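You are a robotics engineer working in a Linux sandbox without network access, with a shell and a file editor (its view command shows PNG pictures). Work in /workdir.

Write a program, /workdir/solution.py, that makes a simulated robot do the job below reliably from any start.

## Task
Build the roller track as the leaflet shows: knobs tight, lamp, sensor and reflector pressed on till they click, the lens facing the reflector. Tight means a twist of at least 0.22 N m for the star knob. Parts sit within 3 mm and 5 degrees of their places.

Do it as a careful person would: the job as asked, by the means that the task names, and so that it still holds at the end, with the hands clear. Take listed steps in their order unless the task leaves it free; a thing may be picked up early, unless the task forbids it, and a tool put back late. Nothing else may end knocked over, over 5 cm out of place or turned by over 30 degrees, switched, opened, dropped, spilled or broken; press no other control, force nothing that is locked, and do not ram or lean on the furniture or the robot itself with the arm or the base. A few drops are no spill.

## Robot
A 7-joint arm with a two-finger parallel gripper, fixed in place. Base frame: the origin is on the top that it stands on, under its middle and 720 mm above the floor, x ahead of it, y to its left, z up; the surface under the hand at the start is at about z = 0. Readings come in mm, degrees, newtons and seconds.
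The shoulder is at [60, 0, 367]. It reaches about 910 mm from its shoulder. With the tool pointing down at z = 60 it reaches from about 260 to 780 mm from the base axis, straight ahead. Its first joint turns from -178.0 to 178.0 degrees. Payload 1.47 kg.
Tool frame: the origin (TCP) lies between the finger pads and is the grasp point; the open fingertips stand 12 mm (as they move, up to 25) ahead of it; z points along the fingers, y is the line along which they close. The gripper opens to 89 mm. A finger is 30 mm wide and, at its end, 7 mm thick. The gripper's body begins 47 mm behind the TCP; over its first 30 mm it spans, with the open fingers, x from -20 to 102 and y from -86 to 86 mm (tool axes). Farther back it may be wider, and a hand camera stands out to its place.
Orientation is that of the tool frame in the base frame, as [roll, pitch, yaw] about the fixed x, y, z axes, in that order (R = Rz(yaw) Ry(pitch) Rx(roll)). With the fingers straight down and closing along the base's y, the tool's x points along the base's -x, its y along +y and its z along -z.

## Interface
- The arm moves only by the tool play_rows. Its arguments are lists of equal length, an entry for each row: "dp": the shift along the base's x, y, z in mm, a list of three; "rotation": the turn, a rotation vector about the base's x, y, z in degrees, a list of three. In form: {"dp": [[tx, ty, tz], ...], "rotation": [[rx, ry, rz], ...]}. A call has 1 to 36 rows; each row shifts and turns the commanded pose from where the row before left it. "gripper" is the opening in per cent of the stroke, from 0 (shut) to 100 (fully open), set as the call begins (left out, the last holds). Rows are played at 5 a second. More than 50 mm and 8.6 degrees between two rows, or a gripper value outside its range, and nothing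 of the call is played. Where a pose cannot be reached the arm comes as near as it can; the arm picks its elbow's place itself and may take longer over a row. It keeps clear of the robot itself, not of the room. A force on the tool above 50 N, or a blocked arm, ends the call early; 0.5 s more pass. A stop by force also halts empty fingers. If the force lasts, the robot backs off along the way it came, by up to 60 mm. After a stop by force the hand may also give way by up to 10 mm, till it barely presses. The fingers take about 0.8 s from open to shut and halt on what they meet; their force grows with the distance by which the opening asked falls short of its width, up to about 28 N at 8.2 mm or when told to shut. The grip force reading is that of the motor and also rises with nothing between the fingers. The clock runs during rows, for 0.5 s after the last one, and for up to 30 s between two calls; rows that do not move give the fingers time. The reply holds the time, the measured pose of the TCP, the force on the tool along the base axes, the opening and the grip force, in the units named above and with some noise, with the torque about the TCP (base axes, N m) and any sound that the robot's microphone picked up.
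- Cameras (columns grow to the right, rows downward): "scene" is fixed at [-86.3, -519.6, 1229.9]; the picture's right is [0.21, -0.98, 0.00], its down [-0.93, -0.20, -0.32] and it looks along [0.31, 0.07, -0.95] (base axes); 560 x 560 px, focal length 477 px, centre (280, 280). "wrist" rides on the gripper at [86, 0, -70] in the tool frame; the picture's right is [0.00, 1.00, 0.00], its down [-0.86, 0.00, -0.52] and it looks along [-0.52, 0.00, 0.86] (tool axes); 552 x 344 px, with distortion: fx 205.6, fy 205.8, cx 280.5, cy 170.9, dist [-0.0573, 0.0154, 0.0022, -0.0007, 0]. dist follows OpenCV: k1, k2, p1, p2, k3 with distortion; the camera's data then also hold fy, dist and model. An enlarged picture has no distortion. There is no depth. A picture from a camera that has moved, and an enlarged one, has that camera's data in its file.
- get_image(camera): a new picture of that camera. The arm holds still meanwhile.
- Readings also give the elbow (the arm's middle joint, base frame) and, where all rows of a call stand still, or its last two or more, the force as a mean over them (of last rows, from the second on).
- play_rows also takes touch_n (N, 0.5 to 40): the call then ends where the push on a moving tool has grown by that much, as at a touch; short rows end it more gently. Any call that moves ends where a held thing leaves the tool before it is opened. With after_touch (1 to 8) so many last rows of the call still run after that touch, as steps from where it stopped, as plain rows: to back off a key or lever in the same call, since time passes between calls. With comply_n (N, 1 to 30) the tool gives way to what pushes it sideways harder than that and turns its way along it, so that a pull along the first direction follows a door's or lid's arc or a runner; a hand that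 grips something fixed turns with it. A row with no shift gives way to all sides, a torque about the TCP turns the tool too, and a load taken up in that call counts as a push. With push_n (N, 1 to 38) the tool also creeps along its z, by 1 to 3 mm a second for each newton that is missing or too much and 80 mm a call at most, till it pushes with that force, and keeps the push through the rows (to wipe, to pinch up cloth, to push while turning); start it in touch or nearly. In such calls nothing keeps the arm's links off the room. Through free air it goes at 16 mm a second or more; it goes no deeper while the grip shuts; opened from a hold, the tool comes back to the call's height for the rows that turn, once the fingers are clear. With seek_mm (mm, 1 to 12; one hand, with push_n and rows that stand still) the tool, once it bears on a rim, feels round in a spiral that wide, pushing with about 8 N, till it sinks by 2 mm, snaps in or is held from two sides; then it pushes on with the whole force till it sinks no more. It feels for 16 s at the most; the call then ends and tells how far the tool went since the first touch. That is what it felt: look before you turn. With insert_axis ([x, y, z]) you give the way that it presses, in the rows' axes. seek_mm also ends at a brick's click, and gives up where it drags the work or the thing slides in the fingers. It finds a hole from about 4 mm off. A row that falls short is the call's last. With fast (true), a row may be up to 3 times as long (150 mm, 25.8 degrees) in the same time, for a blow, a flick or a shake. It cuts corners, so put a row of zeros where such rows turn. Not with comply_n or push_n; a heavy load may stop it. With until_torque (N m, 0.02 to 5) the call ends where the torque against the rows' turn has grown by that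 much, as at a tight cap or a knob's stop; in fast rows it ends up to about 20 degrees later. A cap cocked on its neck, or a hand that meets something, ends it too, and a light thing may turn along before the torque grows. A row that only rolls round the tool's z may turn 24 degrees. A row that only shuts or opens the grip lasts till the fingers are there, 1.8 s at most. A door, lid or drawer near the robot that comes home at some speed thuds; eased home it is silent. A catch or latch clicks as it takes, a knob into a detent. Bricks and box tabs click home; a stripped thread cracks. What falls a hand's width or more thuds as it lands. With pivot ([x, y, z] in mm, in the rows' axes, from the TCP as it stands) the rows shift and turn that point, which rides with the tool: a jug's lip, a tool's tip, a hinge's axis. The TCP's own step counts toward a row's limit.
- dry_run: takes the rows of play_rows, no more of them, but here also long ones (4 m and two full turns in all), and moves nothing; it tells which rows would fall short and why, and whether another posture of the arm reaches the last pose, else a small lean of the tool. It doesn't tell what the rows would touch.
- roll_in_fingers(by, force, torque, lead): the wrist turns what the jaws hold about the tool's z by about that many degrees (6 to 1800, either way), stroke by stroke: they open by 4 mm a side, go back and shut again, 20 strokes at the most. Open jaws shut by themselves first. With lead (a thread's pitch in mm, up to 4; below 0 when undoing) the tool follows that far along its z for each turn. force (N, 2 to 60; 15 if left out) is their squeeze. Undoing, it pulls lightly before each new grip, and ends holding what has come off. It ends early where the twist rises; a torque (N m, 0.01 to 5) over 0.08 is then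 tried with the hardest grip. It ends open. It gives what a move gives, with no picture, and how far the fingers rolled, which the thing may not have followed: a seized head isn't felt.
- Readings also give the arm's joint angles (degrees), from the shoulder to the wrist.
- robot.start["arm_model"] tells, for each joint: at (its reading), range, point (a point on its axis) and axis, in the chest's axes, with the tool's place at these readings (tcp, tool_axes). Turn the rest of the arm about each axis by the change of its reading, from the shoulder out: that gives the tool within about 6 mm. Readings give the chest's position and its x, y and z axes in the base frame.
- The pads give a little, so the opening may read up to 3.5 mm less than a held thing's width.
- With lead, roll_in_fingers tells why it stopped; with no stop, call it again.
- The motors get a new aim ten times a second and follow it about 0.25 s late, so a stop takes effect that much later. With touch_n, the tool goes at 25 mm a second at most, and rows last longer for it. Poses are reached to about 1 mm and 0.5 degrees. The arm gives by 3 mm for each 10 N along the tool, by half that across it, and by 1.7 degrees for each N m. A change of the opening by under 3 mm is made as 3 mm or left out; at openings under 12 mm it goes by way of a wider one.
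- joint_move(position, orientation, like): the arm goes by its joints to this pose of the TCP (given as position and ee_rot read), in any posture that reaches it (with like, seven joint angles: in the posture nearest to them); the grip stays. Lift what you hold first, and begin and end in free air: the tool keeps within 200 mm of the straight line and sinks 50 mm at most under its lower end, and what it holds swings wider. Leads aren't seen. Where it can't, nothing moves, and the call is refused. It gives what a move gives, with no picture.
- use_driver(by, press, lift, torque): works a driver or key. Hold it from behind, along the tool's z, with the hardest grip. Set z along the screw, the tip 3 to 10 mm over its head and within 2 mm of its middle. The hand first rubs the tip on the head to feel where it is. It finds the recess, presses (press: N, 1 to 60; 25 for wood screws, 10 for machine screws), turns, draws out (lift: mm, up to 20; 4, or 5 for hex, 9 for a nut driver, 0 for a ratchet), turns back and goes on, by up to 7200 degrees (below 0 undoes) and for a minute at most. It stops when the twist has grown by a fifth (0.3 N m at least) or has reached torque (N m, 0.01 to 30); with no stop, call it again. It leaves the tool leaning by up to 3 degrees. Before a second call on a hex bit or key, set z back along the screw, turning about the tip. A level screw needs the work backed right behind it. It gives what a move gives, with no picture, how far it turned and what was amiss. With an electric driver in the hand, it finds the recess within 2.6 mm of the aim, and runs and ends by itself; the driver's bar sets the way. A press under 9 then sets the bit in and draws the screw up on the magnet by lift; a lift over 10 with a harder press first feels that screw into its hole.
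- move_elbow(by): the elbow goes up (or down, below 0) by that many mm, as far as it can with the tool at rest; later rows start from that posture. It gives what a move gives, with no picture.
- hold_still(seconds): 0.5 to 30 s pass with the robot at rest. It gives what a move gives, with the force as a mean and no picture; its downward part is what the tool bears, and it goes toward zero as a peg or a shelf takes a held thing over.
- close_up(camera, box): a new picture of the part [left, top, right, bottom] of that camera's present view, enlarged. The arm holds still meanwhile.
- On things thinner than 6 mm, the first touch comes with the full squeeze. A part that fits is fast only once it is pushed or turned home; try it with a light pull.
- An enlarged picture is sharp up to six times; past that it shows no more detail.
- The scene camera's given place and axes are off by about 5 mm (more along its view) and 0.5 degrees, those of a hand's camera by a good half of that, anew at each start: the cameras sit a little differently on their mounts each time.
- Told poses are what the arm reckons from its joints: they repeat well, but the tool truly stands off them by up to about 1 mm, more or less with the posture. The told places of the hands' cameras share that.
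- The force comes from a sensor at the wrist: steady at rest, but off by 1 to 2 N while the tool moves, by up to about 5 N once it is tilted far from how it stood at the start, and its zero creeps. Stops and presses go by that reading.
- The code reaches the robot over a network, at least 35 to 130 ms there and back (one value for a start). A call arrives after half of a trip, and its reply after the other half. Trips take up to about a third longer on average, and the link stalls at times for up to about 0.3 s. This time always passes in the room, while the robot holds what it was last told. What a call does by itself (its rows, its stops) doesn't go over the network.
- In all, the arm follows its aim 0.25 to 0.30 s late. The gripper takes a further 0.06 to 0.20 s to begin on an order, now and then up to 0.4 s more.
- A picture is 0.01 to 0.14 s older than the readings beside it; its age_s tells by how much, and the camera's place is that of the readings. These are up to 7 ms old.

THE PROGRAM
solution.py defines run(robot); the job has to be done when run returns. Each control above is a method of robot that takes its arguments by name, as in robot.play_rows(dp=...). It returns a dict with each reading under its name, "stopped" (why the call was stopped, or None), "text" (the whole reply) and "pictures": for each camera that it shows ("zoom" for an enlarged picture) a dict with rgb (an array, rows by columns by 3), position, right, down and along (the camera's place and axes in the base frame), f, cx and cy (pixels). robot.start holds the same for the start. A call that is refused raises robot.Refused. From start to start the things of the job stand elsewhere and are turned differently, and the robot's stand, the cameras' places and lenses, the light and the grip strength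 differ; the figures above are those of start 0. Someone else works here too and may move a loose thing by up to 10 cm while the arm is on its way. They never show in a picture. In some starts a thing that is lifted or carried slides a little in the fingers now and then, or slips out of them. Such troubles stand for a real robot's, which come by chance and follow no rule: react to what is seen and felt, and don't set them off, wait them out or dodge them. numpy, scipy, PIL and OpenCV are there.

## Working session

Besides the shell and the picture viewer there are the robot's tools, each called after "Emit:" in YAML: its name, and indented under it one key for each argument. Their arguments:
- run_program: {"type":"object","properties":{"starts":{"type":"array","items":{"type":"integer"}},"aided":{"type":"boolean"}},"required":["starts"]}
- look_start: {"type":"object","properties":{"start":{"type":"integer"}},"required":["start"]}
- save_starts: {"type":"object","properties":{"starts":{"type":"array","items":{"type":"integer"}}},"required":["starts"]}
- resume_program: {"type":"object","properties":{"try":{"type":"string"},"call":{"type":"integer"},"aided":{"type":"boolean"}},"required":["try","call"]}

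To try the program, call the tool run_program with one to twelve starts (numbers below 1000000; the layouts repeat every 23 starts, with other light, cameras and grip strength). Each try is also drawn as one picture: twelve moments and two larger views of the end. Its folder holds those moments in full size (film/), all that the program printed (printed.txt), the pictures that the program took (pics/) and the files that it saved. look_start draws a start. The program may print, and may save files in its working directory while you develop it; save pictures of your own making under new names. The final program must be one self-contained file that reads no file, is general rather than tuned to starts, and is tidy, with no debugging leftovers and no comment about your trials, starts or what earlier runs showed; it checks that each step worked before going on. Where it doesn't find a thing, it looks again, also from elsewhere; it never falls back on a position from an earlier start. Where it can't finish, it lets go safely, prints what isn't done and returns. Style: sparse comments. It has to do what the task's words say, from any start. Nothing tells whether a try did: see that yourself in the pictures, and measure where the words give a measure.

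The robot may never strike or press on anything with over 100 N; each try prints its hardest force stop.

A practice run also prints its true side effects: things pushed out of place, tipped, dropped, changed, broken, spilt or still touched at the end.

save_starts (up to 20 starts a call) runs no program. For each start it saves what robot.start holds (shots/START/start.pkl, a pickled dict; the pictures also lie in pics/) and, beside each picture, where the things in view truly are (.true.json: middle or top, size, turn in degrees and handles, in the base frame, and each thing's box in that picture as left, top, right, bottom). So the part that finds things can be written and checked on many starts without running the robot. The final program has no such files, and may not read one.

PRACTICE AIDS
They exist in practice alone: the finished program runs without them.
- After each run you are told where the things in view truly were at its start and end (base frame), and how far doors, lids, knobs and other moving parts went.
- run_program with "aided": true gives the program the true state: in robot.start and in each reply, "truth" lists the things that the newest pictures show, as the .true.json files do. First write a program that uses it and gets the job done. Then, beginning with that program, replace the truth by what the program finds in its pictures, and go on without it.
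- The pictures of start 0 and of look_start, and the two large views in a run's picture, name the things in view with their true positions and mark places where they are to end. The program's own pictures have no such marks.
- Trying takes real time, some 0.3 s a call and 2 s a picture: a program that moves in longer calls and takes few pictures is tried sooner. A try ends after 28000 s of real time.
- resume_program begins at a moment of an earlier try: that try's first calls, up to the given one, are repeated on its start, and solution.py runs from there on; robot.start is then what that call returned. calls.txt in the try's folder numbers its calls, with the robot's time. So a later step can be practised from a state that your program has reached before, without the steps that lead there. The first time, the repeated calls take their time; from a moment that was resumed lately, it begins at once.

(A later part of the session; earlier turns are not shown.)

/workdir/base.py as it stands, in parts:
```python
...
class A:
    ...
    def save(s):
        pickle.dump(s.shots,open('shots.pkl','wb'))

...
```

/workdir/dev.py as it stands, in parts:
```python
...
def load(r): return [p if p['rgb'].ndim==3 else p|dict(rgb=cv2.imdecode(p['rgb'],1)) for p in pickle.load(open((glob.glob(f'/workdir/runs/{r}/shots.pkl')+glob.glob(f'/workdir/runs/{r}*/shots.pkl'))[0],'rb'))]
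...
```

```bash
cd /workdir && cat src/g_job.py
```

```text
# ---------------------------------------------------------------- the job

class Step:
    """A part's place on the frame, the height over it at which the part begins to go on, and at which it then rests."""

    def __init__(self, kind, place, lead_in, rest=0):
        self.kind, self.place, self.lead_in, self.rest = kind, place, lead_in, rest
        self.thing = None

    def holds(self, T):
        """Whether a part at a pose (in the frame's axes) is on this place, fastened or not."""
        offset, centre, period = inv(self.place) @ T, SHAPES[self.kind].centre, SYMMETRY.get(self.kind, 360)
        shift = put(offset, centre) - centre
        askew = max(angle(offset[:3, 2], Z), abs(wrap(heading(offset[:3, 0]), period)) * (period > 15))
        return norm(shift[:2]) < 3 and -3 < shift[2] < self.rest + 3 and askew < 5


def leaflet_steps():
    return ([Step("steel roller", flat(u, 0, TOP - 8, 90), 23) for u in SLOTS[:5]]
            + [Step("brake roller", flat(SLOTS[5], 0, TOP - 8, 90), 23)]
            + [Step("guide rail", flat(0, 80, TOP), 16), Step("guide rail", flat(0, -80, TOP, 180), 16)]
            + [Step("star knob", flat(u, v, TOP + 3), 13, THREAD) for u, v in STUDS]
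            + [Step("end stop", flat(PIN_U, 0, TOP, 90), 26),
               Step("reflector", flat(PEG_U, SIDE_V, TOP, 180), 15, 1),
               Step("light sensor", flat(PEG_U, -SIDE_V, TOP), 15, 1),
               Step("signal lamp", flat(SOCKET_U, SIDE_V, TOP), 12, 1)])


TRIES = 8
THREAD = 6.2  # mm, at one turn each
TIGHT = 0.22  # N m
CLICKING = ("reflector", "light sensor", "signal lamp")
FACINGS = (0, 25, -25, 90, 180, 270)
TURNS = {"star knob": (0, 30), "reflector": FACINGS, "light sensor": FACINGS}
NUDGES = [(0, 0), (0, 0), (1.5, 0), (-1.5, 0), (0, 1.5), (0, -1.5)]


class Trouble(Exception):
    """A step didn't go as it should."""


class Job:
    def __init__(self, robot):
        self.arm = Arm(robot)
        self.kin = self.arm.kin
        self.steps = leaflet_steps()
        self.world, self.surveyed = None, False
        self.held = self.grasp = self.in_hand = None
        self.focus = self.arm.T[:3, 3]
        self.offsets = itertools.cycle((0, -30, 15))
        self.unfound = 0

    # ------------------------------------------------------------ looking

    def wide_views(self):
        width, height = self.arm.camera.size
        self.arm.wait()
        return [self.arm.picture((left, 0, left + 0.58 * width, 0.58 * height)) for left in (0, 0.42 * width)]

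    def sweep(self, centre):
        """Wide pictures from high stops round the shoulder, with the camera first to one side and then to the other."""
        arm, views = self.arm, []
        bearing = max(np.clip(heading(centre - self.kin.shoulder), -90, 25) + next(self.offsets), -90)
        stops = [self.kin.perch(bearing + b, 90) for b in (75, 45, 15, -15, -42)]
        stops += [self.kin.perch(bearing + b, -90) for b in (-45, -15, 15, 45, 75)]
        if self.world:
            self.travel(stops[0], STROKE)
        else:
            arm.follow([shifted(arm.T, Z * (400 - arm.T[2, 3]))], opening=STROKE)
        for stop in stops:
            arm.reposture(stop)
            views += self.wide_views()
        return views

    def frame_views(self):
        """Close views of the frame from all sides."""
        arm, world, views = self.arm, self.world, []
        goals = [world.frame @ flat(u, 0, 170, yaw) @ pose(R=DOWN) for u, yaw in ((100, 90), (100, 0), (-40, 270), (-80, 180))]
        for goal in sorted((T for T in goals if world.posture(T) is not None), key=lambda T: world.posture(T)[6]):
            self.travel(goal, STROKE)
            arm.wait()
            views.append(arm.picture(np.tile(arm.camera.size, 2) * [0.19, 0, 0.81, 0.62]))
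        return views

    def survey(self):
        arm = self.arm
        scene = View(arm.robot.start["pictures"]["scene"])
        blue = np.argwhere(scene.rgb[..., 2] > 1.5 * scene.rgb[..., 0] + 10)[:, ::-1]
        guesses = [np.median(scene.on_level(blue, TOP), 0)] if len(blue) > 50 else []
        for centre in guesses + [self.kin.from_polar(b, 400, 0, 0, 0, 0)[:3, 3] for b in (-30, -90, 25)]:
            views = self.sweep(centre)
            arm.table[:] = table_colour(views, centre)
            frame = find_frame(views, centre)
            if frame is not None:
                break
        else:
            raise Trouble("the frame isn't in sight")
        ground = Ground(views, frame)
        self.world = world = World(self.kin, frame, ground, find_fixtures(ground, frame))
        chart = Chart(views, world.middle, 640, 3, world.masks())
        for kind in KINDS:
            world.things += find_parts(chart, ground, kind, world.bodies())
        ground.explain(world.bodies())
        close = nearest_views(views, FRAME, frame, []) + self.frame_views()
        world.frame = calibrate(close, frame, 4, blockers=[(t.shape, t.T) for t in world.things])[0]
        log("  frame", world.frame[:2, 3], heading(world.frame[:3, 0]))
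        self.surveyed = True
        self.hunt(views, world.middle, 640)
        ground.explain(world.bodies())

    def hunt(self, views, centre, half):
        """Looks for the missing parts in pictures of a region, and examines what may be one."""
        world = self.world
        for kind in filter(world.missing, KINDS):
            tried = []
            for thing in world.search(views, kind, centre, half, world.missing(kind) + 3):
                is_new = all(norm(thing.centre - t.centre) > 20 for t in world.things + tried)
                if is_new and world.missing(kind) and thing.score > 0.15:
                    tried.append(thing)
                    world.things.append(thing)
                    self.examine(thing)
        world.ground.explain(world.bodies(), 3)
        log("  known", [(t.kind.split()[-1], *t.centre.round().astype(int).tolist(), round(heading(t.T[:3, 0])), round(float(t.score), 2)) for t in world.loose()])

    def update(self, views, centre, half):
        """Brings the loose things up to date with new pictures of a region."""
        world = self.world
        for thing in world.loose():
            others = world.bodies(thing)
            if sum(shown(view, thing.shape, thing.T, others) > 0.7 for view in views) > 1:
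                seen = match(views, thing.kind, [thing.T], others, 5)
                log(f"  check {thing.kind} {seen.centre.round()} score {seen.score:.2f}")
                if seen.score < 0.3:
                    world.things.remove(thing)
        self.hunt(views, centre, half)

    def look_round(self, place, step):
        """Looks at what has changed round a place, and over the whole table for a part that is newly missed or now needed."""
        world, offset, views = self.world, (place - self.kin.shoulder)[:2], []
        for spin in np.array([80, -80]) * (1 if self.arm.joints[6] > 0 else -1):
            radii = np.clip(norm(offset), 340, (580, 500, 420))
            stops = (self.kin.from_polar(heading(offset), radius, 320, 0, 0, spin) for radius in radii)
            self.travel(next(filter(world.is_free, stops), self.kin.perch(heading(offset), spin)), STROKE)
            views += self.wide_views()
        self.update(views, place, 300)
        if sum(map(world.missing, KINDS)) > self.unfound or (step and not world.loose(step.kind)):
            views = self.sweep(world.middle)
            world.ground.extend(views)
            self.update(views, world.middle, 640)
        self.unfound = sum(map(world.missing, KINDS))

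    def examine(self, thing):
        """Finds out from three sides how a thing lies. If it isn't there, it counts as missing."""
        arm, world, views, reach = self.arm, self.world, [], thing.shape.radius + 25
        thing.sure, thing.examined = False, True
        for T, opening in list(world.viewpoints(thing.centre))[::1 if arm.joints[6] < 0 else -1]:
            self.travel(T, opening)
            arm.wait()
            views.append(arm.look(thing.centre + corners((-reach, reach), (-reach, reach), [0])))
        found = world.search(views, thing.kind, thing.centre, reach + 35, 2, thing) if views else []
        thing.sure = bool(found) and found[0].score > min(KINDS[thing.kind].clear, 0.42)
        if thing.sure:
            thing.T, thing.score = found[0].T, found[0].score
        else:
            world.things.remove(thing)
        log(f"  examined {thing.kind} {thing.centre.round(1)} up {thing.T[2, :3].round(2)} yaw {heading(thing.T[:3, 0]):.0f} {[round(float(t.score), 2) for t in found]}")
        for view in views: show(view, [(thing.shape, thing.T)])  #dbg
        return thing.sure

    def make_sure(self, thing):
        if not thing.sure and not self.examine(thing):
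            raise Trouble(f"the {thing.kind} isn't where it was")

    def close_view(self, thing):
        self.arm.wait()
        return self.arm.look(put(thing.T, swept(thing.shape.vertices, X, [-12, 12])))

    def sight(self, thing):
        """Updates a loose thing's pose from close by; tells whether it was clearly seen."""
        view = self.close_view(thing)
        yaws = TURNS.get(thing.kind, [0]) if thing.is_upright else [0]
        seen = match([view], thing.kind, [thing.T @ flat(0, 0, 0, yaw) for yaw in yaws], self.world.bodies(thing), 7)
        log(f"  sight {thing.kind} {seen.centre.round(1)} moved {untwist(inv(thing.T) @ seen.T).round(1)} score {seen.score:.2f}")
        show(view, [(thing.shape, seen.T)])
        if seen.score > KINDS[thing.kind].clear:
            thing.T = seen.T
        return seen.score > KINDS[thing.kind].clear

    def inspect(self):
        """Updates the held part's pose in the hand; it may have slid between the pads."""
        arm, thing = self.arm, self.held
        arm.wait()
        self.check_grip()
        thing.T = T = arm.T @ self.in_hand
        if self.grasp.hold.style == "rough":
            return
        view = arm.look(put(T, swept(thing.shape.vertices, Z, [-8, 8])))
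        about = pose(put(T, self.grasp.hold.centre), arm.T[:3, :3])
        veils = view.veils(self.world.lookalikes(thing.kind, thing) if thing.kind == "guide rail" else [])

        def slide(start, end):
            return untwist(inv(about) @ end @ inv(start) @ about) * [1, 0, 1, 0, 1, 0]

        def tried(guess, spread, reach, doubt):
            found, quality, _ = fit([view], thing.shape, guess, spread, reach, veils, about)
            doubt += 0.03 * max(-slide(T, found)[2] - 3, 0)
            doubt += 0 if thing.is_long else min(0.012 * norm(slide(guess, found)), 0.15)
            return quality * np.sqrt(agreement([view], thing.shape, found)) - doubt, found

        tight = [2, 0.8, 1.5, 0, 2 * thing.is_long, 0.4]
        fits = [tried(T, tight, 3, 0), tried(T, [4, 0.8, 4, 0, 6, 0.4], 6, 0.07), tried(T, [6, 0.8, 8, 0, 12, 0.4], 12, 0.12),
                tried(arm.T @ self.grasp.in_hand, tight, 3, 0.03)]
        if max(score for score, _ in fits) < 0.42:
            slides = 12 * np.arange(-int(thing.shape.radius / 15), thing.shape.radius / 15)
            view = arm.look(swept(put(T, thing.shape.vertices), arm.T[:3, 0], slides))
            fits += [tried(about @ twist([x, 0, z, 0, pitch, 0]) @ inv(about) @ T, [5, 0.8, 5, 0, 7, 0.4], 7, 0.2)
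                     for x, z, pitch in itertools.product(slides, (0, 9), range(-45, 46, 15))]
        found = max(fits, key=lambda row: row[0])[1]
        log(f"  hand#{len(SHOTS) - 1} H{int(np.argmax([f[0] for f in fits]))} {' '.join(map(str, untwist(inv(about) @ found @ inv(T) @ about)[[0, 1, 2, 4]].round(1)))} {max(f[0] for f in fits):.2f}")
        show(view, [(thing.shape, found)])
        thing.T = about @ twist(slide(T, found)) @ inv(about) @ T
        self.in_hand = inv(arm.T) @ thing.T

    def confirm(self, step, views):
        """Checks that a fitted part sits in its place; if it doesn't, it counts as loose again."""
        world, thing = self.world, step.thing
        others = world.bodies(thing)
        views = nearest_views(views, thing.shape, thing.T, others, 2)
        yaws, spread = ((0, 20, 40), 15) if thing.kind == "star knob" else ([0], 2)
        fits = [fit(views, thing.shape, thing.T @ flat(0, 0, 0, yaw), [2, 2, 0, 0, 0, spread], 3, others) for yaw in yaws]
        T, quality, _ = max(fits, key=lambda row: row[1])
        tones = agreement(views, thing.shape, T, others) if views else 0
        log(f"  confirm {thing.kind} off {untwist(inv(thing.T) @ T).round(1)} quality {quality:.2f} tones {tones:.2f}")
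        for view in views[:len(views) == 1]: show(view, [(thing.shape, T)])  #dbg
        if quality * np.sqrt(tones) > 0.3 and step.holds(inv(world.frame) @ T):
            return
        self.focus = thing.centre
        if not self.examine(thing) or not step.holds(inv(world.frame) @ thing.T):
            step.thing, thing.fitted = None, False
            raise Trouble(f"the {step.kind} doesn't sit in its place")

    # ------------------------------------------------------------ moving

    def is_lost(self):
        return self.held and self.arm.width < 0.65 * self.grasp.hold.least

    def check_grip(self):
        if self.is_lost():
            self.focus = self.arm.T[:3, 3]
            raise Trouble(f"the {self.held.kind} slipped out")

    def move(self, path, step, **options):
        """A move through free air."""
        stop = self.arm.follow(path, step, **options)
        self.check_grip()
        if stop:
            raise Trouble(stop)

    def cross(self, goal, opening):
        """Goes to a pose by a clear way; tells whether it got there."""
        arm = self.arm
        load = hand_points(round(max(arm.width, opening or 0)), False)
        if self.held:
            load = np.vstack([load, put(self.in_hand, part_points(self.held.kind))])
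        path = self.world.route(arm.T, arm.joints[6], goal, load, self.world.bodies(self.held))
        if path is None:
            return False
        self.move(path, 32 if self.held else 42, opening=opening)
        if (25 if arm.joints[3] < 165 else 10) < abs(arm.joints[2]) < 80 and goal[2, 3] < 300:
            arm.call("move_elbow", by=200)
        return row_count(arm.T, goal, 20) < 0.3

    def unwind(self, goal, opening):
        """Brings the joints back to their plain posture, high up and far from the wall."""
        arm, kin = self.arm, self.kin
        bearing, *_, spin = kin.polar(arm.T, arm.joints[6])
        bearing = min(np.arange(-110, 71, 10), key=lambda b: abs(b - bearing) - 3 * self.world.elbow_room(kin.perch(b, 0)))
        self.cross(kin.perch(bearing, np.clip(spin, -150, 150)), opening)
        if arm.T[2, 3] < 280:
            self.move([shifted(arm.T, Z * (330 - arm.T[2, 3]))], 25)
        log("  unwind", arm.joints.round())
        arm.reposture(kin.perch(bearing, np.clip(wrap(kin.polar(goal, 0)[5]), -120, 120)))
        self.check_grip()

    def travel(self, goal, opening=None):
        if self.arm.is_wound or not self.cross(goal, opening) or self.arm.is_wound:
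            self.unwind(goal, opening)
< truncated lines 288-304 >
...          thing.T = shifted(thing.T, (arm.T - T)[:3, 3] * [1, 1, 0])
        self.move([shifted(arm.T, 50 * Z)], 12)

    def make_room(self, thing, target):
        """Where a thing is hard to grip, drags it clear or takes a neighbour away."""
        world = self.world
        for _ in range(4):
            self.make_sure(thing)
            grasp = world.grasp(thing, target)
            cost = grasp.cost - RIGHTING * thing.rest[1] if grasp else 40
            if cost > 14 and not thing.examined:
                thing.sure = False
            elif drag := world.drag(thing, target, cost):
                log(f"  drag {thing.kind} cost {cost:.1f} by {drag[1].round()}")
                self.drag(thing, *drag)
            elif other := world.obstacle(thing, target, cost):
                log(f"  obstacle {other.kind} for {thing.kind} cost {cost:.1f}")
                self.pick(other)
                self.park()
            else:
                break

    def approach(self, thing, target):
        """Brings the open hand over a thing; gives the grasp."""
        arm, doubts = self.arm, 0
        self.focus = thing.centre
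        self.make_room(thing, target)
        for looks in range(6):
            self.make_sure(thing)
            grasp = self.world.grasp(thing, target, near=arm.T)
            if grasp is None:
                thing.sure, thing.bumps = False, []
                raise Trouble(f"there is no way to grip the {thing.kind}")
            log(f"  grasp {thing.kind} cost {grasp.cost:.1f} hold {grasp.hold.centre} open {grasp.opening} direct {grasp.direct} z {grasp.T[:3, 2].round(2)} rest {grasp.rest[1]}")
            if looks and row_count(arm.T, grasp.above, 12) < 1.6:
                break
            thing.failed.append(grasp.T)
            self.travel(grasp.above, grasp.opening)
            thing.failed.pop()
            if not self.sight(thing):
                thing.sure, doubts = doubts > 0, doubts + 1
        return grasp

    def take(self, thing, grasp):
        arm, thing.sure = self.arm, False
        thing.failed.append(grasp.T)
        if row_count(arm.T, grasp.above, 12) > 1.6:
            self.travel(grasp.above, grasp.opening)
        self.move([grasp.above], 15, opening=grasp.opening)
        arm.follow([between(grasp.above, grasp.T, 0.4)], 12, touch_n=6) or arm.follow([grasp.T], 12, touch_n=6)
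        short = norm(arm.T[:3, 3] - grasp.T[:3, 3])
        if grasp.hold.style == "scrape" and not arm.state["stopped"]:
            arm.follow([shifted(arm.T, -7 * Z)], 1.5, touch_n=2)
        if short > (3 if grasp.direct else 9):
            if len(thing.failed) > 1 or self.world.intrusion(put(grasp.T, hand_points(grasp.opening + 30, False))):
                thing.bumps.append((thing.centre, under_fingers(arm.T, arm.width, 90 if thing.is_long else 15)))
            raise Trouble("the fingers met something")
        arm.grip(0)
        if not grasp.hold.least < arm.width < grasp.hold.width + 12:
            arm.grip(grasp.opening)
            raise Trouble(f"the fingers missed the {thing.kind}")
        self.held, self.grasp, self.in_hand = thing, grasp, shifted(grasp.in_hand, Z * short * (short > 2))

    def lift(self, *shifts):
        """Lifts the held part; if it is caught, lets go of it where it was."""
        arm = self.arm
        path = [shifted(arm.T, shift) for shift in (0, *shifts)]
        stop = arm.follow(path[1:], 12, touch_n=12)
        self.check_grip()
        if stop or norm(np.array(arm.state["torque"])) > 0.5:
            arm.follow([T for T in path[::-1] if T[2, 3] < arm.T[2, 3] + 2] or path[:1], 8, touch_n=15)
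            self.release()
            raise Trouble("a part is caught")

    def pick(self, thing, target=None):
        """Takes a thing up; tells whether it can be fitted at the target in that grip."""
        grasp = self.approach(thing, target)
        self.take(thing, grasp)
        thing.snags.append(grasp.lift[1])
        self.lift(*grasp.lift)
        thing.failed, thing.bumps, thing.snags = [], [], []
        self.inspect()
        return grasp.direct

    def release(self, spare=12):
        arm = self.arm
        self.held.T, self.held = arm.T @ self.in_hand, None
        arm.grip(self.grasp.hold.width + spare)
        arm.follow([shifted(arm.T, -60 * arm.T[:3, 2])], 18)

    def park(self):
        """Sets the held part down on the bare table, upright or a turn nearer to it."""
        arm, thing, ground = self.arm, self.held, self.world.ground
        target = next(self.world.frame @ step.place for step in self.steps if step.kind == thing.kind and not step.thing)
        for _ in range(3):
            plan = self.world.parking(thing, self.in_hand, self.grasp, target)
            if plan is None:
                break
            T, place = plan
            log(f"  park {thing.kind} at {place[:3, 3].round()} up {place[2, :3].round(1)} z {T[:3, 2].round(2)}")
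            self.focus = place[:3, 3]
            thing.bad_places.append(place)
            self.travel(shifted(T, 50 * Z))
            self.inspect()
            T = tool_poses(thing.kind, self.in_hand, place)[0]
            self.move([shifted(T, 50 * Z)], 10)
            arm.follow([shifted(T, -16 * Z)], 8, touch_n=4)
            self.check_grip()
            above = arm.T[2, 3] - T[2, 3]
            if above < 12 + 15 * (self.grasp.hold.style == "rough"):
                self.release(20 if abs(T[2, 1]) < 0.7 else 6)
                thing.T, thing.sure = place, self.grasp.rest[1] == 0 and abs(above) < 3
                return
            ground.unknown |= ground.chart.covered([(thing.bulk, place)], [10], 40)
            ground.explain([])
            self.move([shifted(T, 90 * Z)], 14)
        raise Trouble(f"there is no room to set the {thing.kind} down")

    def recover(self, step):
        """Frees the hand after a trouble and looks at what has happened."""
        arm, place = self.arm, self.focus
        if self.is_lost():
            self.world.things.remove(self.held)
            self.held = None
        if self.held:
            self.lift(Z * np.clip(150 - arm.T[2, 3], 1, 50))
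            self.inspect()
            self.park()
        elif arm.T[2, 3] < 140:
            arm.follow([shifted(arm.T, -50 * arm.T[:3, 2])], 12, touch_n=12)
        self.look_round(place, step)

    # ------------------------------------------------------------ fitting

    def lower(self, step):
        """Sets the held part onto its place, feeling for the way in."""
        arm, world, thing = self.arm, self.world, self.held
        target = world.frame @ step.place
        self.focus = target[:3, 3]
        cost, T = world.seating(thing, self.in_hand, self.grasp.hold.width, target, arm.joints[6])
        if cost == np.inf:
            raise Trouble(f"the {thing.kind} can't be fitted in this grip")
        self.travel(shifted(T, (step.lead_in + 22) * Z))
        for nudge in NUDGES:
            self.inspect()
            T = min(tool_poses(thing.kind, self.in_hand, target @ flat(*nudge)), key=lambda V: row_count(V, arm.T, 1e3))
            if world.posture(T) is None:
                break
            self.move([shifted(T, (step.lead_in + 14) * Z)], 10)
            arm.follow([shifted(T, -5 * Z)], 3, touch_n=4)
            log("  touch", (arm.T @ self.in_hand)[:3, 3] - target[:3, 3])
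            if arm.T[2, 3] - T[2, 3] > step.rest + 2.5:
                arm.push(7, 8, comply_n=1)
                log("  felt", (arm.T @ self.in_hand)[:3, 3] - target[:3, 3])
            self.check_grip()
            if arm.T[2, 3] - T[2, 3] < step.rest + 3:
                return
            self.lift((T[2, 3] + step.lead_in + 22 - arm.T[2, 3]) * Z)
        raise Trouble(f"the {thing.kind} won't go on")

    def is_fast(self):
        """Tries the held part with a light pull."""
        arm = self.arm
        arm.rows([Z] * 4)
        arm.rows([Z] * 5, touch_n=3)
        arm.wait()
        log("  pull", arm.force)
        return arm.force[2] < -2.2

    def press(self):
        """Pushes ever harder till the part clicks; gives up if it skids."""
        arm, start = self.arm, self.arm.T
        for force in (12, 19, 25, 31, 37):
            if arm.has_clicked or arm.push(force, 8) or norm((arm.T - start)[:2, 3]) > 3.5:
                break
        if not arm.has_clicked and not self.is_fast():
            raise Trouble(f"the {self.held.kind} doesn't click on")

    def twist_home(self, axis):
        """Turns a seated knob in small steps, till it is well tight or the pads ride up its lobes; gives the twist."""
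        arm, width, twists, peak = self.arm, self.arm.width, [0, 0], 0
        for count in range(14):
            arm.swivel(axis, 3, 3)
            twists.append(arm.twist)
            level = np.median(twists[-3:])
            peak = max(peak, level)
            if level > 1.6 * TIGHT or arm.width > width + 0.8 or (count > 4 and level < 0.07):
                break
        log("  twists", twists[2:], arm.width)
        return peak

    def tighten(self, step):
        """Screws the held knob down, stroke by stroke."""
        arm = self.arm
        target = self.world.frame @ step.place
        axis = target[:3, 3]
        start, span = self.world.stroke(self.held, self.grasp.in_hand, shifted(target, 1.5 * Z))
        if not span:
            raise Trouble("there is no room to turn the knob")

        def turned():
            return (heading(start[:3, 0]) - heading(arm.T[:3, 0]) + 45) % 360 - 45

        arm.swivel(axis, span - turned(), 8, push_n=5, comply_n=2, insert_axis=[0, 0, -1], until_torque=0.2)
        seated, twists, left = False, [], 360 * (THREAD + 3)
        while left > 0:
            used = turned()
            if used > span - 42 or twists:
                arm.grip(44)
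                arm.swivel(axis, -60 * round(used / 60), 22, fast=True)
                used -= 60 * round(used / 60)
                arm.follow([flat(*axis[:2], 0, -used) @ flat(*-axis[:2]) @ start], 10)
                arm.grip(0)
                if not 26 < arm.width < 37:
                    raise Trouble("the knob came off")
            if seated:
                twists.append(self.twist_home(axis))
                if twists[-1] > 1.3 * TIGHT or sum(t > 1.1 * TIGHT for t in twists) > 1:
                    return
                seated = twists[-1] > 0.1
            else:
                if SHORT: return  #dbg
                seated = arm.swivel(axis, span - used, 8, span / 360, until_torque=0.12) or arm.twist > 0.1
                log(f"  turned from {used:.0f} twist {arm.twist} width {arm.width} {seated}")
            left -= max(turned() - used, 20)
        self.release()
        raise Trouble("the knob doesn't get tight")

    def choose(self, step):
        """The loose part that is best taken for a step."""
        world, best, worst = self.world, None, np.inf
        things = sorted(world.loose(step.kind), key=lambda t: norm(t.centre - self.arm.T[:3, 3]))
        if not things:
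            raise Trouble(f"the {step.kind} isn't in sight")
        for thing in [t for t in things if world.in_frame(t)] or things:
            grasp = len(things) > 1 and world.grasp(thing, world.frame @ step.place, worst=min(worst, 12))
            cost = grasp.cost if grasp else 50 + len(thing.failed)
            if cost < worst:
                best, worst = thing, cost - 2
        return best

    def retake(self, thing, target):
        """Grips a part that is on its place but may not be fast; a knob, where a stroke begins."""
        grasp = self.approach(thing, target)
        if thing.kind == "star knob":
            start = self.world.stroke(thing, grasp.in_hand, target)[0]
            yaw = 60 * round(wrap(heading(start[:3, 0]) - heading(grasp.T[:3, 0])) / 60)
            grasp.T = flat(*thing.centre[:2], 0, yaw) @ flat(*-thing.centre[:2]) @ grasp.T
        self.take(thing, grasp)

    def install(self, step):
        world, target = self.world, self.world.frame @ step.place
        thing, fastened = self.choose(step), step.kind == "star knob" or step.kind in CLICKING
        self.focus = thing.centre
        self.make_sure(thing)
        self.arm.sounds.clear()
        if not step.holds(inv(world.frame) @ thing.T):
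            for _ in range(6):
                if self.pick(thing, target):
                    break
                self.park()
            else:
                raise Trouble(f"there is no grip for fitting the {step.kind}")
            self.arm.sounds.clear()
            self.lower(step)
        elif fastened:
            self.retake(thing, target)
        if fastened:
            self.tighten(step) if step.kind == "star knob" else self.press()
        if self.held:
            self.release()
        step.thing, thing.fitted, thing.T = thing, True, target
        self.confirm(step, [self.close_view(thing)])

    def clear_frame(self, step):
        """Takes away what lies in or on the frame; one part for this step can stay."""
        inside = sorted(filter(self.world.in_frame, self.world.loose()), key=lambda t: t.kind == step.kind)
        for thing in inside:
            if (thing is not inside[-1] or thing.kind != step.kind) and self.world.in_frame(thing):
                self.pick(thing)
                self.park()

    def review(self):
        views = self.frame_views()
        for step in self.steps:
            self.confirm(step, views)

    def build(self):
        troubles, troubled = collections.Counter(), False
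        while True:
            step = next((step for step in self.steps if not step.thing), None)
            try:
                if not self.surveyed:
                    self.survey()
                elif troubled:
                    self.recover(step)
                if not troubled: checkpoint(self, sum(bool(s.thing) for s in self.steps))  #dbg
                if step is None:
                    return self.review()
                self.clear_frame(step)
                self.install(step)
                troubled = False
            except (Trouble, ValueError, self.arm.robot.Refused) as trouble:
                log("TROUBLE", trouble)
                troubles[step] += 1
                troubled = True
                if troubles[step] > TRIES:
                    raise
                print(f"Looking again, because {trouble}.")

    def finish(self):
        """Lets go of whatever is held and lifts the hand clear."""
        arm = self.arm
        if self.held:
            arm.follow([shifted(arm.T, -arm.T[2, 3] * Z)], 10, touch_n=4)
            self.release()
        arm.follow([shifted(arm.T, Z * max(220 - arm.T[2, 3], 0))], 25)


def run(robot):
    job = Job(robot)
    try:
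        job.build()
    except Exception as trouble:
        left = [step.kind for step in job.steps if not step.thing] or ["the last check"]
        print(f"Stopped, because {trouble}. Not done: {', '.join(left)}.")
    with contextlib.suppress(robot.Refused):
        job.finish()
```

```bash
cd /workdir && python3 - <<'E'
import glob,json,os
from PIL import Image, ImageDraw
fs=sorted(glob.glob('runs/035_start84/pics/*_zoom.png'))
for f in fs:
    n=int(os.path.basename(f)[:3])
    if 155<n<250:
        j=json.load(open(f[:-4]+'.json'))
        print(n, [round(x) for x in j['position']], [round(x,2) for x in j['along']], Image.open(f).size)
E
sed -n 285,306p src/g_job.py
```

```text
162 [411, -316, 157] [-0.76, 0.0, -0.65] (552, 347)
166 [360, 95, 162] [-0.67, 0.01, -0.74] (552, 347)
174 [346, 96, 162] [-0.68, 0.0, -0.73] (552, 347)
178 [385, -368, 157] [-0.68, -0.0, -0.73] (552, 347)
184 [398, -369, 169] [-0.69, 0.0, -0.73] (552, 347)
188 [276, -11, 227] [-0.29, -0.37, -0.88] (552, 347)
191 [353, -172, 178] [-0.65, 0.39, -0.65] (552, 347)
195 [175, -183, 226] [0.19, 0.44, -0.88] (552, 347)
200 [203, -111, 176] [0.48, 0.22, -0.85] (552, 347)
207 [216, -98, 173] [0.46, 0.33, -0.82] (552, 347)
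212 [539, 202, 178] [0.02, -0.03, -1.0] (552, 347)
220 [22, -452, 173] [0.34, 0.33, -0.88] (552, 347)
221 [22, -452, 173] [0.34, 0.33, -0.88] (552, 347)
230 [75, -513, 450] [-0.09, 0.51, -0.86] (552, 347)
242 [-99, -578, 388] [0.52, 0.02, -0.85] (552, 347)
243 [-99, -578, 388] [0.52, 0.02, -0.85] (552, 347)
246 [67, -601, 388] [-0.49, 0.16, -0.86] (552, 347)
247 [67, -601, 388] [-0.49, 0.16, -0.86] (552, 347)
    def travel(self, goal, opening=None):
        if self.arm.is_wound or not self.cross(goal, opening) or self.arm.is_wound:
            self.unwind(goal, opening)
            if not self.cross(goal, opening):
                raise Trouble("the arm finds no way")

    def drag(self, thing, T, shift):
        """Presses the shut fingertips on a thing and draws it along the table."""
        arm, before = self.arm, thing.T
        self.travel(shifted(T, 50 * Z), 0)
        thing.sure = self.sight(thing)
        self.make_sure(thing)
        T = shifted(T, thing.centre - put(before, thing.shape.centre))
        self.travel(shifted(T, 50 * Z), 0)
        thing.sure, thing.drags = False, thing.drags + 1
        if arm.follow([shifted(T, 15 * Z), shifted(T, -8 * Z)], 8, touch_n=3) and arm.T[2, 3] - T[2, 3] < 4:
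            count = int(norm(shift) / 4)
            arm.push(9, 4)
            arm.rows([shift / count] * count, push_n=9, insert_axis=[0, 0, -1], touch_n=28)
            thing.T = shifted(thing.T, (arm.T - T)[:3, 3] * [1, 1, 0])
        self.move([shifted(arm.T, 50 * Z)], 12)
```

```bash
cd /workdir && python3 - <<'E'
import glob,json,os
from PIL import Image, ImageDraw
fs=sorted(glob.glob('runs/035_start84/pics/*_zoom.png'))
sel=[f for f in fs if 183<int(os.path.basename(f)[:3])<285]
print([os.path.basename(f)[:3] for f in sel])
W,H=414,260
im=Image.new('RGB',(W*4,H*((len(sel)+3)//4)))
for i,f in enumerate(sel):
    a=Image.open(f).convert('RGB').resize((W,H))
    ImageDraw.Draw(a).text((3,3),os.path.basename(f)[:3],fill=(255,255,0))
    im.paste(a,((i%4)*W,(i//4)*H))
im.save('tmp/a.png'); print(im.size)
E
```

```text
['184', '188', '191', '195', '200', '207', '212', '220', '221', '230', '242', '243', '246', '247', '251', '254', '259', '262', '270', '274', '280', '283']
(1656, 1560)
```

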